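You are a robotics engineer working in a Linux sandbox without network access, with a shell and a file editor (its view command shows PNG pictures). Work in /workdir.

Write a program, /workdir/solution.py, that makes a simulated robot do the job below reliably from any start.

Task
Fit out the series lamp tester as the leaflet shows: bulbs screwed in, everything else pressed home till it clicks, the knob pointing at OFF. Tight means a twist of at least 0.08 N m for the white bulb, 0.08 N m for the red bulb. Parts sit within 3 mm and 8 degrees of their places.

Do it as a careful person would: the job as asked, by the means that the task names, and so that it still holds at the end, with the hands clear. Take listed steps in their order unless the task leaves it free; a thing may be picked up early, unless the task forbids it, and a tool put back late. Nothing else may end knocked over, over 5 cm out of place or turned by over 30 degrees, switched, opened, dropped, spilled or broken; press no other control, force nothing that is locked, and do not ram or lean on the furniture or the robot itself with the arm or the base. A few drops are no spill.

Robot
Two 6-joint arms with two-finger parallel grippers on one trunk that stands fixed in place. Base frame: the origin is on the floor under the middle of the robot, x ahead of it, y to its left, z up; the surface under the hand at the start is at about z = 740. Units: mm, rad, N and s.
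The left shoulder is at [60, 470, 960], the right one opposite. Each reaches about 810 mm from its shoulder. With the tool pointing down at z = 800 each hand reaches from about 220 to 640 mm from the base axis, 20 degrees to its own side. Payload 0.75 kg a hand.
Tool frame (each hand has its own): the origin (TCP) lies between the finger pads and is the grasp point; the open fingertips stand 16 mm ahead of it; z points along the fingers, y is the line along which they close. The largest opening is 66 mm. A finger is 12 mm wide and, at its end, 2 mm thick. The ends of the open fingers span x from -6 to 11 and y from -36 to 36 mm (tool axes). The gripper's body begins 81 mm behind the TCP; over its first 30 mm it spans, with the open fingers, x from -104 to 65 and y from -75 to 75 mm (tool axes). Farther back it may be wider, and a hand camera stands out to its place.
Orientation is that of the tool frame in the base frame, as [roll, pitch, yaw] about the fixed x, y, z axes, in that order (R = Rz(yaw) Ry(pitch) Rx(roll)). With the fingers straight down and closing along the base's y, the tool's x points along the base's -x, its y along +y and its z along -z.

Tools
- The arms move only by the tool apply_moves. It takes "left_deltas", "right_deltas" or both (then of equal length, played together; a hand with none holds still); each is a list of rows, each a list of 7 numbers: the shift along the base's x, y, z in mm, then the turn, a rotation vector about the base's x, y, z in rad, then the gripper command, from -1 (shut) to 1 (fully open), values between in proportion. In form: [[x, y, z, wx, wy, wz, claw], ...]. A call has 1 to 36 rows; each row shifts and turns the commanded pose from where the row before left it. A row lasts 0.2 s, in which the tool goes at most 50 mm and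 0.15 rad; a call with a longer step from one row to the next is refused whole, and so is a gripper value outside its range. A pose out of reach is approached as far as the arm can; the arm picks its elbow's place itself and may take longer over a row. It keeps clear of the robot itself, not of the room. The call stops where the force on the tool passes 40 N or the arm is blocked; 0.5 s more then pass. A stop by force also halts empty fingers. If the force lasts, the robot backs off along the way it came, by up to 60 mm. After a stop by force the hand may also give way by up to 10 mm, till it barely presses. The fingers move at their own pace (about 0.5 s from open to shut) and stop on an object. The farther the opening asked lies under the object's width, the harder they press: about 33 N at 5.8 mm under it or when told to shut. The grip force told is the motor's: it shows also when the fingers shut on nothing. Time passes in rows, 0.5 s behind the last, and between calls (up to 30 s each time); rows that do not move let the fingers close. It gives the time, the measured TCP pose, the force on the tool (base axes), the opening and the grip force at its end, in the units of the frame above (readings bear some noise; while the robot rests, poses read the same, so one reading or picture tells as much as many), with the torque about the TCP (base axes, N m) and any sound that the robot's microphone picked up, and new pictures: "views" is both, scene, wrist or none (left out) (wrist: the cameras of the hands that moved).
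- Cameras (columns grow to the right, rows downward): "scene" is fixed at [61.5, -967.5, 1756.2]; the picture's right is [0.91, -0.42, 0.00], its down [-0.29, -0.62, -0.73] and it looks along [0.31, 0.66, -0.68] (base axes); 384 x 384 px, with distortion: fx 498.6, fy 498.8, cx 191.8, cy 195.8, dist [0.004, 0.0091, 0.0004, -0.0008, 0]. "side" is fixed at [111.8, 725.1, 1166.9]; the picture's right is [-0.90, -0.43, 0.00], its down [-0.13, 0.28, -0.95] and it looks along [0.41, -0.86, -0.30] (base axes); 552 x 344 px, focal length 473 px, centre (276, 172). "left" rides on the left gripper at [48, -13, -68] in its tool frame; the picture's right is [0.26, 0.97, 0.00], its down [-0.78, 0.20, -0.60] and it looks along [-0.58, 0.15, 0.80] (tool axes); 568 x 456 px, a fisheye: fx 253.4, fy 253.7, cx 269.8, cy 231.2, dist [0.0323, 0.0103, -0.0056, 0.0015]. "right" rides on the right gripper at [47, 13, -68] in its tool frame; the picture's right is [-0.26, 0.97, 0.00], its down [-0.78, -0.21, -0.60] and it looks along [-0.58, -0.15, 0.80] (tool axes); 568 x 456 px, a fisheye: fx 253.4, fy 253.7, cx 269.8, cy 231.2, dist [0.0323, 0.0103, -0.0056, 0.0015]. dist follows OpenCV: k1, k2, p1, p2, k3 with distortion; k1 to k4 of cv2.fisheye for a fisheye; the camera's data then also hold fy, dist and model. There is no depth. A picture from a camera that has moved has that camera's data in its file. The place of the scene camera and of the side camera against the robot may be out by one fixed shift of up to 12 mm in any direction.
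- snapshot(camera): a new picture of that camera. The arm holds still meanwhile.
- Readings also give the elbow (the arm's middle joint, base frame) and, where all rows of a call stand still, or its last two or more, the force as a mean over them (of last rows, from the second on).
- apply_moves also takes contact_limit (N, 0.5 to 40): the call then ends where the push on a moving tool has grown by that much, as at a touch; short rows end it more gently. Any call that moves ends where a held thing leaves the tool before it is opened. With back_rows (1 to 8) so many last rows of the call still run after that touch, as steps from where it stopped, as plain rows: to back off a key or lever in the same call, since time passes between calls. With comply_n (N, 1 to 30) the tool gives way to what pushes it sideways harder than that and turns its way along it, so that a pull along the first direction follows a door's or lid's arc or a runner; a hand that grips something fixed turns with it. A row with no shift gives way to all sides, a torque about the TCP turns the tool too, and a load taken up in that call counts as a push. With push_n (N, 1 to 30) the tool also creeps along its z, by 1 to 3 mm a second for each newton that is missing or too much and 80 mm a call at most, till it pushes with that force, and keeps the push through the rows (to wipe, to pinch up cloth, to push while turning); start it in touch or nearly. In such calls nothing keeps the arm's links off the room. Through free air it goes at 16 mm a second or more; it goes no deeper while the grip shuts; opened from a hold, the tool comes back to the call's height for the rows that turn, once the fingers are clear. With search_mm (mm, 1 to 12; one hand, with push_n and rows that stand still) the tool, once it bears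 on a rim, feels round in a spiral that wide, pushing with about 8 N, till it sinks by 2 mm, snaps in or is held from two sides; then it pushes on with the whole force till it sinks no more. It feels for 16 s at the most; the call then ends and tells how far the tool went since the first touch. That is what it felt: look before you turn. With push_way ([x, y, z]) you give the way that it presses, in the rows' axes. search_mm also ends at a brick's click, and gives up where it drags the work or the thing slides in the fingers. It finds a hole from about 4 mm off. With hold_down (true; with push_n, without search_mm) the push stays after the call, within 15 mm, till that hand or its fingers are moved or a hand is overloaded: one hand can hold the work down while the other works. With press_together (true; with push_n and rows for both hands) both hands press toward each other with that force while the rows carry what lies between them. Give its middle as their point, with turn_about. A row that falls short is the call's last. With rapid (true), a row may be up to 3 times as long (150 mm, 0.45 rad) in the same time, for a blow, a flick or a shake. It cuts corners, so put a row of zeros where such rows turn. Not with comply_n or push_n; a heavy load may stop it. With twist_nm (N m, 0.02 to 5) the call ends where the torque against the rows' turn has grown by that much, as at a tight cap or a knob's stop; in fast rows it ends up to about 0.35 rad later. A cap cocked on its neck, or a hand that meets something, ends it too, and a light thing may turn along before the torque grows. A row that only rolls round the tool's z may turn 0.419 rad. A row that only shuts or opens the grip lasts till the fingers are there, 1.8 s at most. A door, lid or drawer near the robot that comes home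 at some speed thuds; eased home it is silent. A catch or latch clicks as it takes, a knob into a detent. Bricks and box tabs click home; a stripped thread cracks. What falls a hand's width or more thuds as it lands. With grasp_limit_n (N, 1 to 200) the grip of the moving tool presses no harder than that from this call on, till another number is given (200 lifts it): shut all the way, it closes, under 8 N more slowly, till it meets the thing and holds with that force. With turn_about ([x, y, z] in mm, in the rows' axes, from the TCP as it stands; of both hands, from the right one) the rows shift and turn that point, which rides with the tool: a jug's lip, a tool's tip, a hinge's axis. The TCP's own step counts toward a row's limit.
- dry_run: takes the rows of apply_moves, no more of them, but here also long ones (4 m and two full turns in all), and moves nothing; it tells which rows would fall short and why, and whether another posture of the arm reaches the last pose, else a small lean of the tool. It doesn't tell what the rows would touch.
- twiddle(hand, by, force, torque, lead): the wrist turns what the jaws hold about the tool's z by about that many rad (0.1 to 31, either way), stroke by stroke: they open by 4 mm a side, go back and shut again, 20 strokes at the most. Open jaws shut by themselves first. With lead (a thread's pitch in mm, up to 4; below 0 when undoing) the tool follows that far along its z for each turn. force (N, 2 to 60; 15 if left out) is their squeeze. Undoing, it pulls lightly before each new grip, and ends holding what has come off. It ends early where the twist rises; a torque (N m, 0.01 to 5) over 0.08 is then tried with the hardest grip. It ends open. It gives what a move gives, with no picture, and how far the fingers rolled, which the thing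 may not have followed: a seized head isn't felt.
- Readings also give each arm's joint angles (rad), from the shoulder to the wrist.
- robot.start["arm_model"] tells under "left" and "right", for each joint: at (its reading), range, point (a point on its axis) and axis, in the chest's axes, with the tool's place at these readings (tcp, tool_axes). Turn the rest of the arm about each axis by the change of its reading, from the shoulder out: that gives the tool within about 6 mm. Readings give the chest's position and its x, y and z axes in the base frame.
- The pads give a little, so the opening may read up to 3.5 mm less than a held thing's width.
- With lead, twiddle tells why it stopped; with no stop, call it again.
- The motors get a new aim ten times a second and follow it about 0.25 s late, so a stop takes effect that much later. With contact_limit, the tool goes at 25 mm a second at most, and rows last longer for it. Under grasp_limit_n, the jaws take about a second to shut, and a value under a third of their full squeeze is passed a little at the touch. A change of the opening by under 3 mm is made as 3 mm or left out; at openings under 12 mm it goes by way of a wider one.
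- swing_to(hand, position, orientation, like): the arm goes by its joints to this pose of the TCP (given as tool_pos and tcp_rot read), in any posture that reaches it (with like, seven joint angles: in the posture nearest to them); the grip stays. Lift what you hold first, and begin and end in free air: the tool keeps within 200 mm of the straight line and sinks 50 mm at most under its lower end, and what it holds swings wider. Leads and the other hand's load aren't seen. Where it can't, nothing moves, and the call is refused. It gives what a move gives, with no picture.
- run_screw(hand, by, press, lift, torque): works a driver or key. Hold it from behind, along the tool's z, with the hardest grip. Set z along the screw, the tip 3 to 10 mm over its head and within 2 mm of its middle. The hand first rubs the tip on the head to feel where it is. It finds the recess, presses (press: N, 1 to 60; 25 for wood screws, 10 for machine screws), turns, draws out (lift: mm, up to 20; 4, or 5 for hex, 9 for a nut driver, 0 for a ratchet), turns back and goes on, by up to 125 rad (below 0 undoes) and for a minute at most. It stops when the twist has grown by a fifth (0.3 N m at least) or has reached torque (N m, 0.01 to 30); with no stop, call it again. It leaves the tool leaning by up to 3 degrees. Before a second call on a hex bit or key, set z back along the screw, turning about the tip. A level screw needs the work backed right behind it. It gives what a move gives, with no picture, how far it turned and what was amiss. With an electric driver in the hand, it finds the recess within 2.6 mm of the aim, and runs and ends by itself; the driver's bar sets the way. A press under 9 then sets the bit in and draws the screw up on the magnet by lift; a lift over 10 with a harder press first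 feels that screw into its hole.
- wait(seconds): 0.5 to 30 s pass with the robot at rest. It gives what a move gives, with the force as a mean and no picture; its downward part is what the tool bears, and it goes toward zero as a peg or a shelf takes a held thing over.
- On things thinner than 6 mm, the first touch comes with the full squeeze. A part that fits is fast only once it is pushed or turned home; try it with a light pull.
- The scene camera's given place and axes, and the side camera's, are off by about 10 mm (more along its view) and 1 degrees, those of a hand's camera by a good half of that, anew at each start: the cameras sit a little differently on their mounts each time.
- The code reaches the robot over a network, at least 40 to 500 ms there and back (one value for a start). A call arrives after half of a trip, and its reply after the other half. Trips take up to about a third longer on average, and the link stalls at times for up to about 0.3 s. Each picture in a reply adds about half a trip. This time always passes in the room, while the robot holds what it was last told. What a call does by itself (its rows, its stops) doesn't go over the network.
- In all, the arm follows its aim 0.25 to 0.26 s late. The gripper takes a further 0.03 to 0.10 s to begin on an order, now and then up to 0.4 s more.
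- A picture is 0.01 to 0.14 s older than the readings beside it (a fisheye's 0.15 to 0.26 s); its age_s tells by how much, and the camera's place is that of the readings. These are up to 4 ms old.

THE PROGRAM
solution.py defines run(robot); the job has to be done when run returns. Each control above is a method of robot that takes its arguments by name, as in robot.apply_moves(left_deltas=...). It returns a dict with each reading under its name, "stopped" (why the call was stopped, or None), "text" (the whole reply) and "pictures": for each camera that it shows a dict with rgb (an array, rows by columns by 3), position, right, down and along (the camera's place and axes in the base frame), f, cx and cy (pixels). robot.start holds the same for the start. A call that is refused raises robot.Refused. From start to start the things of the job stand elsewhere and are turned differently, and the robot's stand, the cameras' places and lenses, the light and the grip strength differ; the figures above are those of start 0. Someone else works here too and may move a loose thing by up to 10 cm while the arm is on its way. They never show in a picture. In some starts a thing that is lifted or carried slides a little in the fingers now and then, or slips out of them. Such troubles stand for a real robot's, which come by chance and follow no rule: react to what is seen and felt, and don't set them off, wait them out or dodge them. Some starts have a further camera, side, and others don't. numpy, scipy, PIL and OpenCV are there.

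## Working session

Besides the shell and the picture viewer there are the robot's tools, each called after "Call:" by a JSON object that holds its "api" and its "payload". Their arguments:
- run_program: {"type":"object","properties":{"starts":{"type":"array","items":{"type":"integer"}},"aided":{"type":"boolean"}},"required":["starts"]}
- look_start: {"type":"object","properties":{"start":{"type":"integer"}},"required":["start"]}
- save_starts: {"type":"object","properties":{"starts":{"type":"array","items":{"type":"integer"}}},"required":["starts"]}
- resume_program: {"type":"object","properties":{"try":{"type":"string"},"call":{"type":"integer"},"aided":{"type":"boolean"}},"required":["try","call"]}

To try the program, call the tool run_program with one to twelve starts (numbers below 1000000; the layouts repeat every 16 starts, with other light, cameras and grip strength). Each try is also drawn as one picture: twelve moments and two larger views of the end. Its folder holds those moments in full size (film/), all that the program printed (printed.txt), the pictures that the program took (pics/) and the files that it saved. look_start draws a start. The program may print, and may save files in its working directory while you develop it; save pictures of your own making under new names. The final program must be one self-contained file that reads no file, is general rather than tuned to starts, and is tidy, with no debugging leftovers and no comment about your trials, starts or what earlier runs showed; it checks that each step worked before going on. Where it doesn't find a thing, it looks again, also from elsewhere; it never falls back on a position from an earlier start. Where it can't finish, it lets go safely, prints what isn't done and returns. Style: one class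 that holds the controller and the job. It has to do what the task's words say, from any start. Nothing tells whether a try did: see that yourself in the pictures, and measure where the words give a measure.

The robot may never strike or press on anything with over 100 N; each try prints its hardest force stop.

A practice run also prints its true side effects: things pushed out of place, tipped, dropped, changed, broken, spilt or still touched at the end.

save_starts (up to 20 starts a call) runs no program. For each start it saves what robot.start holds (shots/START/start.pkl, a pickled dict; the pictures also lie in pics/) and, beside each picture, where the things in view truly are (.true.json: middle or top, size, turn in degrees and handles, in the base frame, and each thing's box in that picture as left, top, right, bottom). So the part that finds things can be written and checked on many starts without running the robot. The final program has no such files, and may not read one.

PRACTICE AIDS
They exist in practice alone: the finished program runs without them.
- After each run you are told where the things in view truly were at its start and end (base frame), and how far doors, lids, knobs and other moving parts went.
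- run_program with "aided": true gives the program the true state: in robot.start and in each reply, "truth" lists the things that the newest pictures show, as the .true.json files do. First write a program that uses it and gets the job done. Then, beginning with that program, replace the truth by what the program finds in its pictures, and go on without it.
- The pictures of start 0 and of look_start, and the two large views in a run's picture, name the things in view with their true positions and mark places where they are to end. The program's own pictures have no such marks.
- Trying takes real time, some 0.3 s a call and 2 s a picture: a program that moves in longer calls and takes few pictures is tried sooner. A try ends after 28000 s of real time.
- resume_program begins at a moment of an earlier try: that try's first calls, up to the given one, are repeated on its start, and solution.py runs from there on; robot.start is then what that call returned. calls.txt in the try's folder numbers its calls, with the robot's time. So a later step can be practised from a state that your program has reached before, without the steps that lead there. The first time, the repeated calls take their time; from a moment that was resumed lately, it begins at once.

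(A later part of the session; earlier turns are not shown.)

```bash
cd /workdir; cat src/d_world.py src/e_hand.py src/f_vision.py
```

```text
# ---------------------------------------------------------------- the things of the job

(CREAM, CHINA, STEEL, GREY, BLACK, BAKELITE, SLOT, WOOD, BOARD, TABLE, MAT, RED, ORANGE, SHELL, BRASS, YELLOW,
 GREEN, BLUE) = range(18)
# Per paint: hue (two log ratios), the way in which it varies most, its spread along and across that, its log brightness.
PAINTS = np.array([
    [0.05, -0.18, -0.82, 0.025, 0.018, 4.97, 5.50], [0.03, -0.11, -0.92, 0.039, 0.018, 4.92, 5.56],
    [0.03, -0.09, -0.92, 0.050, 0.019, 4.44, 5.44], [0.08, -0.18, -1.35, 0.038, 0.021, 4.41, 5.02],
    [0.05, -0.14, -1.18, 0.189, 0.067, 3.26, 4.49], [0.045, -0.075, -0.9, 0.040, 0.022, 3.25, 4.9],
    [0.37, -0.36, -1.17, 0.164, 0.087, 2.63, 3.79], [0.32, -0.36, -1.06, 0.072, 0.025, 3.35, 4.67],
    [0.18, -0.35, -1.10, 0.036, 0.022, 4.19, 5.04], [0.18, -0.23, -1.00, 0.040, 0.019, 3.75, 4.97],
    [-0.17, -0.20, -0.16, 0.022, 0.021, 4.20, 4.80], [1.05, -0.22, -0.11, 0.298, 0.065, 3.70, 5.00],
    [0.55, -1.26, -1.48, 0.319, 0.065, 3.81, 4.92], [0.45, -1.00, -1.44, 0.456, 0.075, 3.47, 4.48],
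    [0.30, -0.86, -1.37, 0.112, 0.028, 3.86, 4.84], [0.21, -1.09, -1.53, 0.269, 0.030, 3.76, 5.18],
    [-0.46, -0.50, 0.71, 0.086, 0.032, 3.94, 5.08], [-0.37, 0.29, -0.43, 0.085, 0.024, 3.96, 5.17]], np.float32)
WARMER_IN_SHADE = np.float32(np.isin(np.arange(len(PAINTS)), (BAKELITE, WOOD)) * 0.12)
BOARD_TOP, PLATE = 9.0, 48.8
LAMPS = {"red bulb": (52.0, 40.0), "white bulb": (52.0, 115.0)}
CUPS = {"green capacitor": (-45.0, 20.0, 17.5, GREEN), "blue capacitor": (-45.0, 75.0, 15.0, BLUE),
        "yellow capacitor": (-45.0, 125.0, 12.5, YELLOW)}
JACKS = [(-12.0, -45.0), (-47.0, -45.0), (-82.0, -45.0)]
FUSE_BASES = [(50.0, -45.0), (50.0, -115.0)]
NEON, SHAFT = (4.0, -3.0), (-55.0, -118.0)
BULB_RINGS = [(75.0, 225.0), (75.0, 305.0)]
LINK_HOLDERS = [(-10.0, -225.0), (-55.0, -225.0), (-100.0, -225.0)]
FUSE_HOLDERS = [(70.0, -225.0), (70.0, -300.0)]


def bench():
    """The tester on its job board: origin on the table under its middle, x away from its front."""
    z = PLATE
    pieces = [Box(0, 0, 0, BOARD_TOP, 250, 720, BOARD), Box(0, 0, BOARD_TOP, z - 0.4, 210, 330, WOOD),
              Box(0, 0, z - 0.4, z, 200, 320, CREAM)]
    for (x, y), ring in zip(LAMPS.values(), (RED, GREY)):
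        pieces += [Round(x, y, z, z + 0.1, 33.5, ring), Round(x, y, z, z + 2.5, 28.7, CHINA),
                   Round(x, y, z + 2.5, z + 25, 20.8, CHINA, bore=(12.9, 20, SHELL, SHELL))]
    for x, y, r, paint in CUPS.values():
        pieces += [Round(x, y, z, z + 0.1, r + 7.5, paint),
                   Round(x, y, z, z + 13, r + 2.9, BLACK, bore=(r + 0.6, 12.8, BLACK, paint))]
    for x, y in JACKS:
        for side in (-9.5, 9.5):
            pieces += [Round(x, y + side, z, z + 15, 6.2, RED), Box(x, y + side, z + 15, z + 15.05, 4.3, 4.3, SLOT)]
    for x, y in FUSE_BASES:
        pieces += [Box(x, y, z, z + 15.6, 66, 32, CHINA)]
        pieces += [Box(x + side, y, z + 15.6, z + 15.65, 11, 3.1, SLOT) for side in (-18, 18)]
    pieces += [Round(*NEON, z, z + 2.4, 10.4, GREY), Round(*NEON, z + 2.4, z + 9.5, 4.3, STEEL),
               Round(*SHAFT, z, z + 2.1, 8, BRASS), Round(*SHAFT, z + 2.1, z + 14.4, 2.9, STEEL)]
    z = BOARD_TOP
    pieces += [Round(x, y, z, z + 17, 21.2, WOOD, bore=(15.2, 16.9, WOOD, WOOD)) for x, y in BULB_RINGS]
    pieces += [Round(x, y, z, z + 3.5, r + 5.5, WOOD, bore=(r + 0.5, 3.4, WOOD, BOARD))
               for x, y, r in ((-75, 215, 12.5), (-20, 265, 15), (-75, 315, 17.5))]
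    for x, y in LINK_HOLDERS:
        slots = [Box(x, y + side, z + 15, z + 15.05, 5.8, 5.8, SLOT) for side in (-9.5, 9.5)]
        pieces += [Box(x, y, z, z + 15, 18, 38, WOOD, slots=slots), *slots]
    for x, y in FUSE_HOLDERS:
        slots = [Box(x + side, y, z + 13, z + 13.05, 12.8, 5.8, SLOT) for side in (-18, 18)]
        pieces += [Box(x, y, z, z + 13, 60, 26, WOOD, slots=slots), *slots]
    pieces += [Round(x, -305, z, z + 8, 2.0, STEEL) for x in (-25, -90)]
    return Solid(pieces)


class Kind:
    """A sort of part. Its own frame has z up as it is fitted, and the origin in the middle of its main piece.

    spins: in how many turns about z it looks the same.  sockets: its fitted poses.  sink: how far it goes into them.
    pinches: (the axis that the jaws close along, the points that they may hold).  stands: what may be up when it is set down.
    twins: turns that lay the main piece on itself but give the part another look.  mark: tells twins apart by brightness,
    as points on an end face that are lighter, points that are darker, and by how much at least.  holders: its places on the board.
    thread: how far it is screwed down from where it stands in its socket."""

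    def __init__(self, name, pieces, spins, sockets, sink, pinches, stands, twins, mark=None, holders=(), thread=0.0):
        self.name, self.solid, self.paint, self.sink, self.mark, self.thread = name, Solid(pieces), pieces[0].paint, sink, mark, thread
        self.spins, self.twins, self.pinches = pose(rot_z(around(spins))), pose(np.array(twins)), pinches
        self.sockets, self.holders = ([at(*place) for place in places] for places in (sockets, holders))
        self.round = not isinstance(pieces[0], Box)
        self.rests = np.array([frame(up, EX).T for up in ([EX, EZ, -EZ] if self.round else [EX, EY, EZ, -EZ])])
        self.skin = self.solid.skin(4.0)
        self.skin = self.skin[self.solid.distance(self.skin) > -0.5]
        self.foot, self.top, self.size = self.skin[:, 2].min(), self.skin[:, 2].max(), np.linalg.norm(self.skin, axis=1).max()
        self.stands = [pose(frame(up, EY).T, -(self.skin @ unit(up)).min() * EZ) for up in stands]
        bulk = [piece for piece in pieces if piece.distance(piece.centre) < -0.7]
        points = [piece.skin(1.5) for piece in bulk]
        paints, points = np.repeat([piece.paint for piece in bulk], list(map(len, points))), np.concatenate(points)
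        chosen = np.random.default_rng(0).permutation(np.flatnonzero(self.solid.distance(points) > -0.3))[:160]
        points, self.dot_paints = points[chosen], paints[chosen]
        self.normals = np.float32(unit(np.stack([self.solid.distance(points + e) - self.solid.distance(points - e) for e in np.eye(3)], 1)))
        self.dots = np.float32(np.c_[points - 0.3 * self.normals, np.ones(len(points))])


def kinds():
    """The parts, in the leaflet's order."""
    def grid(x=(0,), y=(0,), z=(0,)):
        return np.stack(combinations(x, y, z), 1)

    ends = [np.eye(3), rot_x(np.pi)]
    pointer = np.linspace([4, 0, 9.1], [13, 0, 9.1], 8)
    beside = np.concatenate([pointer @ rot_z(a) for a in (-0.9, -0.6, 0.6, 0.9)])
    made = [
        Kind("lens", [Round(0, 0, -6.7, 6.7, 9, ORANGE), Round(0, 0, 6.7, 9.9, 9, ORANGE, 5.5)],
             spins=24, sockets=[(*NEON, PLATE + 9.1)], sink=7.1, pinches=[(EY, grid(z=(0, 3))), (EZ, grid(z=(1.6,)))],
             stands=[EZ, EX], twins=ends,
             mark=(circle(7, -6.7, 2), circle(2.5, -6.7, 1), 0.07)),
        Kind("knob", [Round(0, 0, -8.9, 8.9, 16, BAKELITE, 15.4), Box(8.2, 0, 8.9, 9.3, 12.5, 2.8, STEEL)],
             spins=1, sockets=[(*SHAFT, PLATE + 11.2)], sink=12.1,
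             pinches=[(R @ EY, grid(z=(1,))) for R in rot_z(around(24)[:12])] + [(EZ, grid())],
             stands=[EZ, EX], twins=[end @ spin for end in ends for spin in rot_z(around(72))], mark=(pointer, beside, 0.15)),
        Kind("link", [Box(0, 0, -11.85, 11.85, 12.7, 32.7, BAKELITE, 2.4)] + [Round(0, y, -25.5, -11.85, 1.4, STEEL) for y in (-9.5, 9.5)],
             spins=2, sockets=[(x, y, PLATE + 27) for x, y in JACKS], sink=14.0,
             pinches=[(EY, grid(x=(-2, 2), z=(-2, 4))), (EX, grid(y=(-7, 0, 7), z=(0, 4))), (EZ, grid(x=(-2, 2), y=(-2, 0, 2)))],
             stands=[EX, EY, -EZ], twins=ends,
             holders=[(x, y, BOARD_TOP + 27) for x, y in LINK_HOLDERS]),
        Kind("fuse", [Box(0, 0, -11, 11, 55.9, 21.8, CHINA, 2.6)] + [Box(x, 0, -22.8, -11, 9.9, 1.6, BRASS) for x in (-18, 18)],
             spins=2, sockets=[(x, y, PLATE + 26.6) for x, y in FUSE_BASES], sink=12.0,
             pinches=[(EY, grid(x=(-22, -11, 0, 11, 22), z=(0, 5))), (EX, grid(z=(0, 3))), (EZ, grid(y=(-3, 0, 3)))],
             stands=[EX, EY, -EZ], twins=rot_x(around(4)), holders=[(x, y, BOARD_TOP + 24) for x, y in FUSE_HOLDERS])]
    for name, (x, y, r, paint) in CUPS.items():
        made.append(Kind(name, [Round(0, 0, -25.3, 25.3, r, paint), Round(0, 0, 25.3, 25.35, r - 2.8, BAKELITE)],
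                         spins=24, sockets=[(x, y, PLATE + 25.5)], sink=12.8, pinches=[(EY, grid(z=(-10, 0, 8, 16))), (EZ, grid())],
                         stands=[EZ, EX], twins=ends))
    for (name, place), paint in zip(LAMPS.items(), (RED, CHINA)):
        made.append(Kind(name, [Ball(0, 22.5, paint), Round(0, 0, -26.9, -11.3, 12.8, paint, 18), Round(0, 0, -46.2, -26.9, 12.8, STEEL),
                                Round(0, 0, -51.5, -46.2, 5.7, STEEL, 12.8)],
                         spins=24, sockets=[(*place, PLATE + 67)], sink=9.0, pinches=[(R @ EY, grid()) for R in rot_x([0, 0.35, 0.7])],
                         stands=[(0.978, 0, 0.208)],
                         twins=ends[:1], holders=[(x, y, BOARD_TOP + 51.5) for x, y in BULB_RINGS], thread=10.7))
    return {kind.name: kind for kind in made}


# ---------------------------------------------------------------- the hand

# Cross-sections of a finger in tool axes: z, least x, greatest x, thickness.
FINGER = np.array([[15.8, -2.3, 7.3, 1.6], [6.8, -5.8, 10.2, 2.4], [-3.2, -9.1, 11.0, 8.4], [-15.2, -13.4, 13.6, 12.1],
                   [-27.2, -17.7, 16.2, 16.0], [-36.2, -20.8, 17.1, 20.4], [-41.2, -22.7, 21.8, 20.2],
                   [-46.2, -24.4, 26.4, 19.1], [-51.2, -26.3, 26.7, 19.7], [-56.2, -26.7, 24.5, 19.6],
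                   [-71.2, -23.6, 20.1, 19.3], [-82.0, -23.6, 20.1, 19.3]])
TIP, PADS = np.array([2.5, 0.0, 15.8]), np.array([2.5, 0.0, 8.0])
FINGER_LEAN = 0.099


def finger_corners(gap, side):
    z, x0, x1, thick = FINGER.T
    inner = gap / 2 + 0.14 + FINGER_LEAN * (TIP[2] - z)
    return np.stack([np.c_[x, side * y, z] for x, y in ((x0, inner), (x1, inner), (x1, inner + thick), (x0, inner + thick))], 1)


def finger_mask(lens, mount, gap):
    """The pixels that the fingers cover."""
    mask = np.zeros((lens.height, lens.width), np.uint8)
    for side in (-1, 1):
        C = finger_corners(gap, side)
        C = np.concatenate([np.linspace(a, b, 3, endpoint=False) for a, b in zip(C, C[1:])] + [C[-1:]])
        rings = np.concatenate([np.linspace(C[:, k], C[:, (k + 1) % 4], 4, endpoint=False, axis=1) for k in range(4)], 1)
        U = np.round(lens.project(apply(inv(mount), rings)) * 16).astype(np.int32)
        V = np.roll(U, 1, 1)
        for quad in np.stack([U[:-1], V[:-1], V[1:], U[1:]], 2).reshape(-1, 4, 2):
            cv2.fillConvexPoly(mask, quad, 1, 8, 4)
    return mask


def finger_edges(gap):
    """Points along the edges of the fingers' front parts, with their tangents."""
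    points, ways = [], []
    t = spaced(6, 1)[:, None, None]
    for side in (-1, 1):
        C = finger_corners(gap, side)
        runs = [(C[:9, 0], C[1:10, 0]), (C[:7, 1], C[1:8, 1]), (C[:7, 2], C[1:8, 2]), (C[0], np.roll(C[0], 1, 0))]
        for a, b in runs:
            points.append((a + (b - a) * t).reshape(-1, 3))
            ways.append((b - a + 0 * t).reshape(-1, 3))
    return np.concatenate(points), unit(np.concatenate(ways))


def finger_points(gap):
    points = []
    for side in (-1, 1):
        C = finger_corners(gap, side).reshape(len(FINGER), -1)
        for z in np.r_[TIP[2]:-10:-3.2, -13:-82:-7.5]:
            ring = np.array([np.interp(-z, -FINGER[:, 0], c) for c in C.T]).reshape(4, 3)
            for a, b in zip(ring, np.roll(ring, 1, 0)):
                points.append(np.linspace(a, b, int(np.linalg.norm(b - a) / (4.5 if z > -10 else 9)) + 1, endpoint=False))
    return np.concatenate(points)


def finger_distance(P, gap):
    """Roughly how far points in the tool's frame are from the fingers."""
    x, y, z = np.moveaxis(P, -1, 0)
    x0, x1, thick = (np.interp(-z, -FINGER[:, 0], column) for column in FINGER.T[1:])
    inside = np.abs(y) - gap / 2 - FINGER_LEAN * (TIP[2] - z)
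    return np.max([x0 - x, x - x1, -inside, inside - thick, z - TIP[2]], 0)


def body_points(side):
    """Points on the gripper's rail, its two cameras and the wrist."""
    body = Solid([Box(-7.5, 0, -100, -70, 65, 150, BLACK), Box(52, -14 * side, -92, -64, 28, 28, BLACK),
                  Box(-82, 0, -132, -92, 44, 46, BLACK), Box(-10, 0, -210, -100, 80, 70, BLACK)])
    points = np.concatenate([piece.skin(step) for piece, step in zip(body.pieces, (15, 14, 16, 28))])
    return points[body.distance(points) > -1]


# ---------------------------------------------------------------- seeing

def tones(rgb):
    """Hue as two log ratios, and log brightness."""
    v = np.log(np.maximum(rgb, 0) + 12.0)
    return np.stack([v[..., 0] - v[..., 1], v[..., 2] - v[..., 1], v.mean(-1)], -1)


def mismatch(tone, paint):
    """The squared distance of tones from a paint, in units of its spread."""
    p, light = PAINTS[paint], tone[..., 2]
    warmer = WARMER_IN_SHADE[paint] * np.maximum(4.1 - light, 0)
    a, b = tone[..., 0] - p[..., 0] - warmer, tone[..., 1] - p[..., 1] + warmer
    c, s = np.cos(p[..., 2]), np.sin(p[..., 2])
    hue = (((a * c + b * s) / p[..., 3]) ** 2 + ((b * c - a * s) / p[..., 4]) ** 2) / np.maximum(5.0 - light, 1) ** 2
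    return hue + (np.maximum(p[..., 5] - light, 0) / 0.12) ** 2 + (np.maximum(light - p[..., 6], 0) / 0.1) ** 2


def likeness(tone, paint, slack=1.0):
    """How well tones suit a paint, from 0 to 1."""
    return 1 / (1 + (mismatch(tone, paint) / (12 * slack ** 2)) ** 2)


def density(tone, paint):
    p = PAINTS[paint]
    return 0.16 / (1 + mismatch(tone, paint) / 6) ** 4 / (p[..., 3] * p[..., 4] * (p[..., 6] - p[..., 5] + 0.3))


def sample(image, uv):
    flat = uv.reshape(-1, 2).astype(np.float32)
    n, depth = len(flat), image.shape[2:]
    grid = np.resize(flat, (n // 1024 + 1, 1024, 2))
    return cv2.remap(image, grid, None, cv2.INTER_LINEAR).reshape(-1, *depth)[:n].reshape(uv.shape[:-1] + depth)


class View:
    """One picture of a hand's camera, with the camera's pose."""

    def __init__(self, rgb, lens, camera, fingers, gain):
        self.raw, self.lens, self.camera, self.fingers = rgb, lens, camera, fingers
        self.hidden = (cv2.dilate(fingers, np.ones((7, 7), np.uint8)) > 0) | lens.rim
        self.balance(gain)

    def balance(self, gain):
        self.image = np.uint16(cv2.GaussianBlur(self.raw * np.float32(64 * np.asarray(gain)), (0, 0), 0.6))

    @property
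    def eye(self):
        return self.camera[:3, 3]

    def project(self, P):
        return self.lens.project((P - self.eye) @ self.camera[:3, :3])

    def rays(self, uv):
        return self.lens.rays(uv) @ self.camera[:3, :3].T

    def sees(self, uv):
        u, v = np.round(uv[..., 0]).astype(int), np.round(uv[..., 1]).astype(int)
        ok = (u >= 0) & (u < self.lens.width) & (v >= 0) & (v < self.lens.height)
        ok[ok] = ~self.hidden[v[ok], u[ok]]
        return ok

    def colours(self, uv):
        return sample(self.image, uv) / np.float32(64)

    def cast(self, things, uv):
        """Depth, thing, piece and paint behind each pixel; `things` lists (solid, pose)."""
        rays = self.rays(uv)
        depth, (thing, piece, paint) = np.full(len(uv), np.inf), np.full((3, len(uv)), -1)
        for k, (solid, T) in enumerate(things):
            d, i, p = solid.cast((self.eye - T[:3, 3]) @ T[:3, :3], rays @ T[:3, :3])
            first = d < depth
            depth[first], thing[first], piece[first], paint[first] = d[first], k, i[first], p[first]
        return depth, thing, piece, paint

    def normals(self, P, ways):
        uv = self.project(P)
        return uv, unit(self.project(P + 0.01 * ways) - uv)[:, ::-1] * [1, -1]

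    def edges(self, things, reach, spacing=3.0, slack=1.0):
        """Find the outline of the first of `things` near where it should be; the others may hide it."""
        solid, T = things[0]
        P, ways, owner = solid.outline((self.eye - T[:3, 3]) @ T[:3, :3], spacing / self.lens.f[0])
        P = apply(T, P)
        uv, normal = self.normals(P, ways @ T[:3, :3].T)
        ok = self.sees(uv)
        P, uv, normal, owner = P[ok], uv[ok], normal[ok], owner[ok]
        _, thing, piece, paint = self.cast(things, np.r_[uv - 0.7 * normal, uv + 0.7 * normal])
        own, paint = ((thing == 0) & (piece == np.tile(owner, 2))).reshape(2, -1), paint.reshape(2, -1)
        ok = own.any(0) & ((paint[0] != paint[1]) | (thing.reshape(2, -1) != 0).any(0))
        flip = ~own[0]
        normal[flip], paint[:, flip] = -normal[flip], paint[::-1, flip]
        return Edges(self, P[ok], uv[ok], normal[ok], paint[0, ok], paint[1, ok], reach, slack)


class Edges:
    """Model points and, across each, the places in the picture that look like its edge."""

    def __init__(self, view, P, uv, normal, inner, outer, reach, slack):
        self.P, self.uv, self.normal, self.inner, self.outer, self.view = P, uv, normal, inner, outer, view
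        t = np.arange(-reach - 3, reach + 4)
        line = uv[:, None] + t[:, None] * normal[:, None]
        along = normal[:, None, ::-1] * [0.6, -0.6]
        c = (view.colours(line + along) + view.colours(line - along)) / 2
        slope = np.linalg.norm(c[:, 2:] - c[:, :-2], axis=-1)[:, 1:-1]
        before, here, after = slope[:, :-2], slope[:, 1:-1], slope[:, 2:]
        a, b = c[:, 1:-5], c[:, 5:-1]
        step = np.linalg.norm(b - a, axis=-1) / (np.linalg.norm(a + b, axis=-1) / 2 + 30)
        seen = view.sees(line)
        i, j = np.nonzero((here >= before) & (here > after) & (step > 0.06) & seen[:, 1:-5] & seen[:, 5:-1])
        a, b = tones(a[i, j]), tones(b[i, j])
        suits = likeness(a, inner[i], slack)
        beyond = np.where(outer[i] >= 0, likeness(b, outer[i], slack), 0.8)
        beyond *= np.clip(1.3 - likeness(b, inner[i], slack) / (suits + 0.02), 0.1, 1)
        score = np.zeros(here.shape)
        score[i, j] = np.clip(step[i, j] / 0.25, 0, 1) * np.sqrt(suits * beyond)
        shift = (before - after) / np.minimum(2 * (before - 2 * here + after), -1e-6)
        best = np.argsort(-score, 1)[:, :3]
        self.score = np.take_along_axis(score, best, 1)
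        self.offset = np.take_along_axis(t[3:-3] + np.clip(shift, -0.5, 0.5), best, 1)

    def jacobian(self, pivot):
        g = np.stack([((self.view.project(self.P + 0.01 * e) - self.uv) * self.normal).sum(1) for e in np.eye(3)], 1) * 100
        return np.c_[g, np.cross(self.P - pivot, g)]


def agreement(offset, score, moved, scale):
    """For each model point: its best edge's weight and offset, were the point moved so."""
    w = score / (1 + ((offset - moved[..., None]) / scale) ** 2) ** 2
    best = w.argmax(-1)[..., None]
    return np.take_along_axis(w, best, -1)[..., 0], np.take_along_axis(np.broadcast_to(offset, w.shape), best, -1)[..., 0]


def align(edge_sets, pivot, prior, pull, scales, start=None):
    """The nudge about `pivot` that lays model edges on seen ones, held toward `pull` by the weights `prior`.

    Also gives the information from the edges alone and the share of them that was found."""
    J = np.concatenate([e.jacobian(pivot) for e in edge_sets])
    offset, score = (np.concatenate([getattr(e, name) for e in edge_sets]) for name in ("offset", "score"))
    x = np.zeros(6) if start is None else start
    for scale in scales:
        w, target = agreement(offset, score, J @ x, scale)
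        w = w / (4 * scale ** 2)
        H = J.T @ (J * w[:, None])
        x = np.linalg.solve(H + prior, J.T @ (w * target) + prior @ pull)
    return x, H, agreement(offset, score, J @ x, 1.5)[0].sum() / (len(J) + 5)


def weights(shift, angle):
    """Information of a pose known to so many mm and rad."""
    return np.diag(np.r_[np.ones(3) / np.square(shift), np.ones(3) / np.square(angle)])


def moved(T, pivot, x):
    return shifted(turned_about(T, pivot, x[3:]), x[:3])


def locate_camera(view, things, shift, angle):
    """Correct the view's camera by the first of `things`, from a pose good to about `shift` and `angle`."""
    guess, prior = view.camera, weights(shift, angle)
    reach = int(np.clip(3 * view.lens.f[0] * np.hypot(angle, shift / 200), 4, 36))
    slack = 1.0 if reach < 10 else 1.6
    while True:
        edges = view.edges(things, reach, 3.0 if reach < 10 else 7.0, slack)
        if len(edges.P) < 30:
            view.camera = guess
            return np.zeros((6, 6)), 0.0
        start = None
        if reach > 12:
            turns = np.stack(np.meshgrid(*[np.linspace(-1, 1, 15) * reach / view.lens.f[0]] * 3), -1).reshape(-1, 3)
            few = slice(None, None, len(edges.P) // 250 + 1)
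            votes = agreement(edges.offset[few], edges.score[few], turns @ edges.jacobian(view.eye)[few, 3:].T, reach / 6)[0]
            start = np.r_[0, 0, 0, turns[votes.sum(1).argmax()]]
        scales = np.geomspace(reach / 3.5, max(reach / 12, 0.6), 10)
        x, H, found = align([edges], view.eye, prior, difference(view.camera, guess), scales, start)
        view.camera = nudged(view.camera, -x)
        if reach <= 3:
            return H, found
        reach = max(3, reach // 3)


def locate_mount(lens, mount, shots):
    """The camera's pose on the hand, from (picture, opening) pairs that show the fingers against something light."""
    given = mount
    for reach in (48, 32, 16, 8, 4, 3):
        sets = []
        for rgb, gap in shots:
            view = View(rgb, lens, mount, np.zeros(rgb.shape[:2], np.uint8), 1.0)
            mask = finger_mask(lens, mount, gap)
            P, ways = finger_edges(gap)
            uv, normal = view.normals(P, ways)
            ok = view.sees(uv + 4 * normal) & view.sees(uv - 4 * normal)
            P, uv, normal = P[ok], uv[ok], normal[ok]
            a, b = (mask[tuple(np.round(uv + s * normal).astype(int).T[::-1])] for s in (-1.6, 1.6))
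            normal[b > a] *= -1
            ok = a != b
            sets.append(Edges(view, P[ok], uv[ok], normal[ok], np.full(ok.sum(), BLACK), np.full(ok.sum(), -1), reach, 2.0))
        x, _, found = align(sets, mount[:3, 3], weights(6, 0.015), difference(mount, given), np.geomspace(reach, reach / 6, 10))
        mount = nudged(mount, -x)
    return mount, found


def plan_view(view, solid, height):
    """The rough pose of the bench in a view whose camera is given in the robot's frame, and how well it matches."""
    cell, paints = 4.0, (CREAM, CREAM, RED, BLUE, GREEN, YELLOW, BOARD)
    x, y = np.meshgrid(np.arange(50, 1100, cell), np.arange(-750, 750, cell), indexing="ij")
    uv = view.project(np.stack([x, y, np.full_like(x, height + PLATE)], -1))
    tone, seen = tones(view.colours(uv)), view.sees(uv)
    maps = [cv2.GaussianBlur(np.float32(likeness(tone, paint, 1.5) * seen), (0, 0), 1.5) for paint in paints]
    u, v = combinations(*[np.arange(-50, 51) * cell] * 2)
    best = 0.0, None
    for yaw in np.radians(np.arange(-32, 33, 4)):
        top = solid.cast(np.array([0, 0, 1e5]), unit(np.c_[u, v, np.full_like(u, PLATE - 1e5)] @ rot_z(yaw)))[2].reshape(101, 101)
        score = 0
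        for paint, seen_paint in zip(paints, maps):
            mask = top == paint
            template = np.float32(mask / max(mask.sum(), 1) - ~mask / (~mask).sum())
            score = score + np.sqrt(cv2.filter2D(seen_paint, -1, template, borderType=cv2.BORDER_CONSTANT).clip(0)) / len(paints)
        k = score.argmax()
        if score.flat[k] > best[0]:
            best = score.flat[k], pose(rot_z(yaw), [x.flat[k], y.flat[k], height])
    return best


def white_balance(view, things, casts):
    """Balance the view by the plate and the board in it; `casts` gathers the camera's colour cast over its pictures."""
    uv = view.lens.pixels[::8, ::8].reshape(-1, 2)
    uv = uv[view.sees(uv)]
    paint, colours, exposures = view.cast(things, uv)[3], sample(view.raw, uv), []
    for which, wanted in ((CREAM, [215, 202, 167]), (BOARD, [132, 108, 73])):
        if (paint == which).sum() > 80:
            seen = np.median(colours[paint == which], 0)
            gain = np.log(wanted / np.maximum(seen, 1))
            exposures.append(gain[1])
            if seen.max() < 235:
                casts.append(gain - gain[1])
    gain = np.exp(np.median(casts or [np.zeros(3)], 0) + np.clip(np.mean(exposures or [0]), -0.3, 0.3))
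    view.balance(gain)
    return gain
```

```bash
cd /workdir; cat src/g_find.py src/h_space.py
```

```text
# ---------------------------------------------------------------- finding the parts

def backdrop(tone, behind):
    """How well tones suit what lies behind them: a paint of the bench, or the table (below 0)."""
    bare = np.maximum(density(tone, TABLE), density(tone, MAT))
    return np.where(behind < 0, bare, np.max([density(tone, BOARD), density(tone, WOOD), density(tone, behind)], 0))


def floor_height(x, y):
    """The height of the table, the job board or the tester's plate."""
    return np.where((np.abs(x) < 105) & (np.abs(y) < 165), PLATE, BOARD_TOP * ((np.abs(x) < 125) & (np.abs(y) < 360)))


class Part:
    """A part where it was last seen or left; `socket` is its place once it is fitted."""

    def __init__(self, kind, T):
        self.kind, self.socket, self.inspected = kind, None, False
        self.put(T)

    def put(self, T):
        self.pose, self.middle, self.thing, self.patches = T, T[:3, 3], (self.kind.solid, T), None

    def overlaps(self, other):
        return other.kind.solid.distance(apply(inv(other.pose) @ self.pose, self.kind.skin)).min() < -4


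class Clues:
    """For a view at half its size: which pixels show a paint that the bench and the table don't account for."""

    def __init__(self, view, bench):
        self.view, self.tone = view, tones(view.image[::2, ::2] / np.float32(64))
        down = -view.rays(view.lens.pixels[::2, ::2])[..., 2]
        self.footprint = np.float32((2 * (view.eye[2] - 20) / view.lens.f[0] / np.maximum(down, 0.05)) ** 2)
        self.blind, self.maps = view.hidden[::2, ::2] | (down < 0.2), {}
        depth, _, _, paint = view.cast([(bench, np.eye(4))], view.lens.pixels[::4, ::4].reshape(-1, 2))
        size = view.hidden[::4, ::4].shape
        self.depth, paint = np.float32(depth.reshape(size).clip(0, 5000)), paint.reshape(size).repeat(2, 0).repeat(2, 1)
        self.ground = np.zeros(paint.shape, np.float32)
        for p in np.unique(paint):
            near = cv2.dilate(np.uint8(paint == p), np.ones((5, 5), np.uint8)) > 0
            self.ground[near] = np.maximum(self.ground[near], (1 + (p >= 0)) * backdrop(self.tone[near], p))
        plain = np.uint8(((self.ground > 1.5) | (backdrop(self.tone, BOARD) > 1.5) | (paint >= 0)) & ~self.blind)
        patches = cv2.connectedComponents(cv2.morphologyEx(plain, cv2.MORPH_OPEN, np.ones((3, 3), np.uint8)))[1]
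        near_bench = np.bincount(patches.ravel(), paint.ravel() >= 0) > 20
        self.plain = np.float32(np.where(patches > 0, (near_bench | (np.bincount(patches.ravel()) > 2500))[patches], -1))

    def of(self, paint):
        """From -1, against the paint, to 1; patches too large for a part count little."""
        if paint not in self.maps:
            own = density(self.tone, paint)
            values = np.float32((own - self.ground - 0.1) / (own + self.ground + 0.1) * ~self.blind)
            patches = cv2.connectedComponents(cv2.erode(np.uint8(values > 0), np.ones((3, 3), np.uint8)))[1]
            large = np.bincount(patches.ravel(), self.footprint.ravel()) > 4500
            large = cv2.dilate(np.uint8(large[patches] & (patches > 0)), np.ones((5, 5), np.uint8)) > 0
            self.maps[paint] = np.minimum(values, np.where(large, np.float32(0.3), np.float32(1)))
        return self.maps[paint]

    def shows(self, P, slack):
        uv = self.view.project(P)
        return self.view.sees(uv) & (sample(self.depth, uv / 4) > np.linalg.norm(P - self.view.eye, axis=-1) - slack)

    def explain(self, part):
        """Take the pixels of a known part out of the search."""
        hull = cv2.convexHull(np.int32(self.view.project(apply(part.pose, part.kind.skin)) / 2 + 0.5))
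        self.blind = cv2.fillConvexPoly(np.uint8(self.blind), hull, 1) > 0
        for values in self.maps.values():
            values[self.blind] = 0


def spots(clues, kind, area, count):
    """The places in an area (x and y ranges) where the views agree on a patch of the kind's paint and size."""
    cell = 4.0
    x, y = np.meshgrid(np.arange(*area[0], cell), np.arange(*area[1], cell), indexing="ij")
    radius, thin = kind.size / cell, -kind.solid.pieces[0].distance(np.zeros(3))
    layers = np.stack([np.stack([x, y, floor_height(x, y) + thin + lift], -1) for lift in (0, 13, 28)]).astype(np.float32)
    total, weight = np.zeros((2,) + layers.shape[:3], np.float32)
    for clue in clues:
        w = clue.shows(layers, 8) * (250 / np.linalg.norm(layers - clue.view.eye, axis=-1)) ** 2
        total += w * sample(clue.of(kind.paint), clue.view.project(layers) / 2)
        weight += w
    votes = np.maximum(total / (weight + 0.3) + 0.5, 0)
    score = ndimage.gaussian_filter(votes, (0, 0.3 * radius, 0.3 * radius)) - ndimage.gaussian_filter(votes, (0, 1.1 * radius, 1.1 * radius))
    best = score.max(0)
    i, j = np.nonzero((best == ndimage.maximum_filter(best, int(1.3 * radius) | 1)) & (best > 0.12))
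    order = np.argsort(-best[i, j])[:count]
    return layers[score.argmax(0)[i, j], i, j][order].astype(float)


def witnesses(clues, point, count):
    """The few views that show a point best, from ways that differ."""
    clues = [clue for clue in clues if clue.shows(point + 8 * np.r_[np.eye(3), -np.eye(3)], 25).sum() >= 5]
    chosen = []
    while clues and len(chosen) < count:
        def cost(clue):
            way = clue.view.eye - point
            apart = min([angle_between(way, other.view.eye - point) for other in chosen] + [0.6])
            return np.linalg.norm(way) / (0.4 + apart)
        chosen.append(min(clues, key=cost))
        clues.remove(chosen[-1])
    return chosen


class Silhouettes:
    """The patches of a kind's paints about a spot, cut from several views for a pinhole camera that faces the spot."""

    HALF = 80

    def __init__(self, clues, kind, spot):
        self.kind, self.cuts = kind, []
        a, b = np.meshgrid(*[np.arange(-self.HALF, self.HALF + 1.0)] * 2)
        for clue in clues:
            facing = pose(frame(spot - clue.view.eye, EX), clue.view.eye)
            f = np.linalg.norm(spot - clue.view.eye)
            uv = clue.view.project(apply(facing, np.stack([a, b, np.full_like(a, f)], -1))) / 2
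            matrix = np.array([[f, 0, self.HALF], [0, f, self.HALF], [0, 0, 1]]) @ inv(facing)[:3]
            self.cuts.append((clue.view.eye, np.float32(matrix), {paint: sample(clue.of(paint), uv) for paint in set(kind.dot_paints)}))

    def cover(self, poses):
        """For each pose: the share of the part's silhouettes that shows its paints, less the share that doesn't."""
        kind, poses, total = self.kind, np.float32(poses), 0
        for eye, matrix, maps in self.cuts:
            way = np.einsum("ni,nij->nj", np.float32(unit(eye - poses[:, :3, 3])), poses[:, :3, :3])
            rows = (matrix @ poses).transpose(1, 0, 2).reshape(-1, 4)
            for paint, values in maps.items():
                own = kind.dot_paints == paint
                u, v, w = (rows @ kind.dots[own].T).reshape(3, len(poses), -1)
                facing = np.maximum(way @ kind.normals[own].T, 0)
                total = total + (cv2.remap(values, u / w, v / w, cv2.INTER_LINEAR) * facing).sum(1)
        return 4 * total / len(self.cuts) / len(kind.dots)

    def search(self, spot, space):
        """For each side that the part may have uppermost: the pose about the spot that covers the patches best."""
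        random, sides = np.random.default_rng(1), len(self.kind.rests)
        turns = Rotation.from_rotvec(random.normal(size=(sides * 200, 3)) * 0.2).as_matrix().reshape(sides, 200, 3, 3)
        turns = turns @ rot_z(around(200)) @ self.kind.rests[:, None]
        poses = pose(turns, spot + random.normal(size=(sides, 200, 3)) * 2 - turns @ self.kind.dots[:, :3].mean(0))
        for count, spread in zip(np.geomspace(12, 1.1, 14).astype(int), np.geomspace(1.0, 0.1, 14)):
            flat = poses.reshape(-1, 4, 4)
            scores = (self.cover(flat) - unrest(self.kind, flat, space)).reshape(poses.shape[:-2])
            if poses.ndim == 5:
                poses, scores = np.take_along_axis(poses, scores.argmax(2)[..., None, None, None], 2)[:, :, 0], scores.max(2)
            best = np.take_along_axis(poses, np.argsort(-scores, 1)[:, :count, None, None], 1)[:, :, None]
            steps = random.normal(size=(sides, count, 60 // count + 5, 6)) * spread
            steps[..., 0, :], steps[..., 1::3, :3], steps[..., 2::3, 3:] = 0, 0, 0
            turns = Rotation.from_rotvec(0.25 * steps[..., 3:].reshape(-1, 3)).as_matrix().reshape(sides, count, -1, 3, 3)
            poses = pose(turns @ best[..., :3, :3], best[..., :3, 3] + 3.5 * steps[..., :3])
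        order = np.argsort(-scores.max(1))
        return best[order, 0, 0], scores.max(1)[order]


def unrest(kind, poses, space):
    """How unlikely these poses are for a part at rest: sunk into something, afloat or askew."""
    gap = space.clearance(poses, kind.dots[::2, :3])
    x, y, z = np.abs(poses[:, 2, :3]).T
    level = np.maximum(z, np.hypot(x, y) if kind.round else np.maximum(x, y))
    return 0.04 * np.maximum(-gap - 1.5, 0) + 0.02 * np.clip(gap - 2.5, 0, 5) + 0.15 * np.arccos(np.minimum(level, 1))


def fine_pose(views, kind, T, others, reaches=(6, 4, 3), prior=weights(5, 0.2), slack=1.0):
    """Lay the part's outline on the edges in the views; also gives the share of it that was found."""
    guess = T
    for reach in reaches:
        edges = [view.edges([(kind.solid, T)] + others, reach, 2.0 + reach / 6, slack) for view in views]
        x, _, found = align(edges, T[:3, 3], prior, difference(guess, T), np.geomspace(reach / 2.5, max(reach / 8, 0.6), 6))
        T = nudged(T, x)
    return T, found


def resemblance(views, kind, poses, others, on_table=True):
    """For each pose: how well the part, drawn there, accounts for the pixels that it would cover, from -1 to 1."""
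    total, area = np.zeros((2, len(poses)))
    a, b = combinations(*[np.linspace(-kind.size, kind.size, 50)] * 2)
    for view in views:
        middle = poses[0, :3, 3]
        uv = view.project(middle + np.c_[a, b, 0 * a] @ frame(middle - view.eye, EX).T)
        uv = uv[view.sees(uv)]
        tone = tones(view.colours(uv))
        behind, _, _, paint = view.cast(others, uv)
        ground = backdrop(tone, paint) + 0.1
        for k, T in enumerate(poses):
            depth, _, _, paint = view.cast([(kind.solid, T)], uv)
            on = (depth < behind + 3) & (paint >= 0)
            own = density(tone[on], paint[on])
            total[k] += ((own - ground[on]) / (own + ground[on]) if on_table else 2 * likeness(tone[on], paint[on], 2.0) - 1).sum()
            area[k] += on.sum()
    return total / (area.mean() + 20)


def marking(views, kind, poses):
    """For each pose: by how much the part's mark shows where it then would."""
    light, dark, least = kind.mark
    total = np.zeros(len(poses))
    for view in views:
        facing = (poses[:, :3, 2] * unit(view.eye - poses[:, :3, 3])).sum(1) * np.sign(light[0, 2])
        uv = [view.project(apply(poses, points)) for points in (light, dark)]
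        seen = view.sees(uv[0]).all(1) & view.sees(uv[1]).all(1)
        a, b = (np.median(tones(view.colours(points))[..., 2], 1) for points in uv)
        total += seen * np.maximum(facing - 0.15, 0) * (a - b - least)
    return total


def true_twin(views, kind, T, others):
    """The pose turned the way round that the part lies."""
    poses = T @ kind.twins
    return poses[(marking(views, kind, poses) if kind.mark else resemblance(views, kind, poses, others)).argmax()]


def size_up(clues, kind, spot, others, space, shakes=0):
    """The pose of a part of this kind near a spot, and how sure it is that there is one.

    The best guess is shaken so many times, to see whether it settles in a better place."""
    clues = witnesses(clues, spot, 4)
    if len(clues) < 2:
        return None, 0.0
    views, random = [clue.view for clue in clues], np.random.default_rng(2)

    def settled(T, reaches, loose=True):
        T, _ = fine_pose(views, kind, T, others, reaches, weights(5, 0.4))
        T, found = fine_pose(views, kind, true_twin(views, kind, T, others), others, (4, 3))
        like = (resemblance(views, kind, T[None], others) - loose * unrest(kind, T[None], space))[0]
        small = max(sample(clue.of(kind.paint), clue.view.project(apply(T, kind.dots[:, :3] / 2)) / 2).max() for clue in clues)
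        return T, 2 * found ** 2 * np.sqrt(max(like, 0) * max(small, 0))

    poses, scores = Silhouettes(clues, kind, spot).search(spot, space)
    tries = [(None, 0.0)] + [settled(T, (5,)) for T in poses[scores > max(0.05, scores[0] - 0.15)][:4]]
    tries += [settled(T, (5,), False) for T in kind.holders + kind.sockets if np.linalg.norm(T[:2, 3] - spot[:2]) < 20]
    for _ in range(shakes if len(tries) > 1 else 0):
        T, sure = max(tries, key=score_of)
        if sure > 0:
            tries.append(settled(nudged(T, np.r_[0, 0, 0, random.normal(size=3) * 5 / kind.size]), (8, 5)))
    return max(tries, key=score_of)


def find_parts(clues, wanted, area, others, space):
    """The parts of the `wanted` kinds (a list, with repeats) that the views surely show in an area, and the doubtful ones."""
    parts, doubtful, wanted = [], [], list(wanted)
    for paint in (GREEN, BLUE, YELLOW, RED, ORANGE, CHINA, BAKELITE):
        sightings = []
        for kind in {kind.name: kind for kind in wanted if kind.paint == paint}.values():
            for rank, spot in enumerate(spots(clues, kind, area, 6 + 2 * wanted.count(kind))):
                T, sure = size_up(clues, kind, spot, others, space)
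                sightings.append((Part(kind, at(*spot) if T is None else T), sure + 0.05 / (2 + rank)))
        for part, sure in sorted(sightings, key=score_of, reverse=True):
            if part.kind not in wanted or any(part.overlaps(other) for other in parts):
                continue
            if sure < 0.2:
                doubtful.append((part, sure))
                continue
            wanted.remove(part.kind)
            parts.append(part)
            for clue in clues:
                clue.explain(part)
    return parts, [part for part, _ in sorted(doubtful, key=score_of, reverse=True)]


def held_poses(view, kind, tool, hold, others, doubt):
    """How a part may lie between the jaws, with how well that shows: first near `hold`, then wherever it may have slid."""
    axes = np.kron(np.eye(2), tool[:3, :3])

    def settled(T, reaches, doubt):
        prior = axes @ weights(np.array([1, 0.5, 1]) * doubt, np.array([0.015, 0.04, 0.015]) * doubt) @ axes.T
        T, found = fine_pose([view], kind, T, others, reaches, prior, 2.0)
        return T, found * (1 + resemblance([view], kind, T[None], others, False)[0]) / 2

    x, z, tilt = combinations(*[np.arange(-10, 10.1, 1.25)] * 2, (-0.05, 0, 0.05))
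    slides = np.c_[x, 0 * x, z, 0 * x, tilt, 0 * x] @ axes.T
    found = [settled(tool @ hold, (8, 4, 3), doubt)]
    for tilt in np.arange(-4, 5) * 0.15:
        T = tool @ turned_about(hold, PADS, tilt * EY)
        edges = view.edges([(kind.solid, T)] + others, 32, 6.0, 2.0)
        votes = agreement(edges.offset, edges.score, slides @ edges.jacobian(T[:3, 3]).T, 3.5)[0].sum(1)
        found.append(settled(nudged(T, slides[(votes * (1 - 0.01 * np.hypot(x, z))).argmax()]), (5, 3), 1.5))
    return found


class Space:
    """The distance to the nearest thing, up to FAR, on a grid over the table."""

    CELL, FAR, CORNER, SHAPE = 2.0, 24.0, np.array([-340.0, -560.0, 0.0]), np.array([320, 560, 82])

    def __init__(self, grid=None):
        heights = np.minimum(np.arange(self.SHAPE[2]) * self.CELL, self.FAR)
        self.grid = np.broadcast_to((4 * heights).astype(np.int8), self.SHAPE).copy() if grid is None else grid.copy()

    @classmethod
    def patches(cls, solid, T):
        """The distances round each piece of a thing, with their places in the grid."""
        patches = []
        for piece in solid.pieces:
            skin = apply(T, piece.skin(max(piece.reach / 3, 2.0)))
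            low, high = (np.clip((corner - cls.CORNER) / cls.CELL, 0, cls.SHAPE).astype(int)
                         for corner in (skin.min(0) - cls.FAR, skin.max(0) + cls.FAR + 2 * cls.CELL))
            values = np.zeros(high - low, np.int8)
            cells = (np.indices((1, *values.shape[1:])).reshape(3, -1).T + low) * cls.CELL + cls.CORNER
            for i, layer in enumerate(values):
                distance = piece.distance(apply(inv(T), cells + i * cls.CELL * EX))
                layer.flat = np.round(4 * distance.clip(-cls.FAR, cls.FAR))
            patches.append((tuple(map(slice, low, high)), values))
        return patches

    def add(self, patches):
        for place, values in patches:
            np.minimum(self.grid[place], values, out=self.grid[place])
        return self

    def distance(self, P):
        cells = (P - self.CORNER.astype(P.dtype)) / P.dtype.type(self.CELL)
        x, y = (np.clip(cells[..., k] + 0.5, 0, self.SHAPE[k] - 1).astype(np.int32) for k in (0, 1))
        z = np.clip(cells[..., 2], 0, self.SHAPE[2] - 1.001)
        index, share = (x * self.SHAPE[1] + y) * self.SHAPE[2] + z.astype(np.int32), z % 1
        return np.minimum((self.grid.take(index) * (1 - share) + self.grid.take(index + 1) * share) / 4, P[..., 2])

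    def clearance(self, poses, points, needs=0.0):
        """For each pose: by how much the points clear everything, beyond what each needs."""
        chunks = np.array_split(poses.astype(np.float32), len(poses) * len(points) // 100000 + 1)
        return np.concatenate([(self.distance(apply(T, points.astype(np.float32))) - needs).min(1) for T in chunks])


class Heaps:
    """Whatever else stands or lies on the table. Views from above leave its height open, so there are two coarse
    grids of distances: to all that it may fill, and to a mound on its footprint."""

    CELL, CORNER, SHAPE = 7.0, np.array([-280.0, -644.0, 3.5]), np.array([100, 185, 44])
    X, Y = np.indices(SHAPE[:2]) * CELL + CORNER[:2, None, None]
    LEVELS = CORNER[2] + np.arange(SHAPE[2]) * CELL

    def __init__(self, heights, slopes=(3.5, 1.3)):
        inward = self.CELL * ndimage.distance_transform_edt(heights > 0)
        self.most, self.least = (self.field(self.LEVELS < np.minimum(heights, 5 + slope * inward)[..., None]) for slope in slopes)

    @classmethod
    def unseen(cls):
        """A cautious guess, for the time before the table has been looked over."""
        return cls(np.maximum(np.clip(1.5 * (cls.X - 110), 0, 280), np.clip(2 * (np.abs(cls.Y) - 340), 0, 150)) + 50 * (cls.X > -270), (9, 9))

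    @classmethod
    def carved(cls, clues):
        """All that no view shows the bare table or the bench behind."""
        standing, heights = floor_height(cls.X, cls.Y) < PLATE, np.zeros_like(cls.X)
        for z in cls.LEVELS[cls.LEVELS > BOARD_TOP]:
            P = np.c_[cls.X[standing], cls.Y[standing], np.full(standing.sum(), z)]
            plain, other = np.zeros((2, len(P)))
            for clue in clues if len(P) else []:
                uv = clue.view.project(P) / 2
                shown = sample(clue.plain, uv) * (clue.shows(P, 12) & (sample(np.uint8(clue.blind), uv) == 0))
                plain, other = plain + (shown > 0.5), other + (shown < -0.5)
            standing[standing] = (other > 2.5 * plain) | (plain == 0) & (heights[standing] > 0)
            heights[standing] = z + 1
        return cls(ndimage.grey_closing(ndimage.grey_opening(heights, 3), 7))

    def field(self, filled):
        filled[-1, -1, 0] = True
        outside, inside = (np.float32(ndimage.distance_transform_edt(cells)) for cells in (~filled, filled))
        return self.CELL * np.where(filled, 0.5 - inside, outside - 0.5)

    def clearance(self, poses, points):
        """For each pose: the points' least distances from the heaps at their largest and at their smallest."""
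        found = []
        for T in np.array_split(np.float32(poses), len(poses) * len(points) // 100000 + 1):
            cells = ((apply(T, np.float32(points)) - self.CORNER) / self.CELL + 0.5).astype(int)
            cells = np.ravel_multi_index(np.moveaxis(cells, -1, 0), self.SHAPE, mode="clip")
            found.append([grid.ravel()[cells].min(1) for grid in (self.most, self.least)])
        return np.concatenate(found, 1)
```

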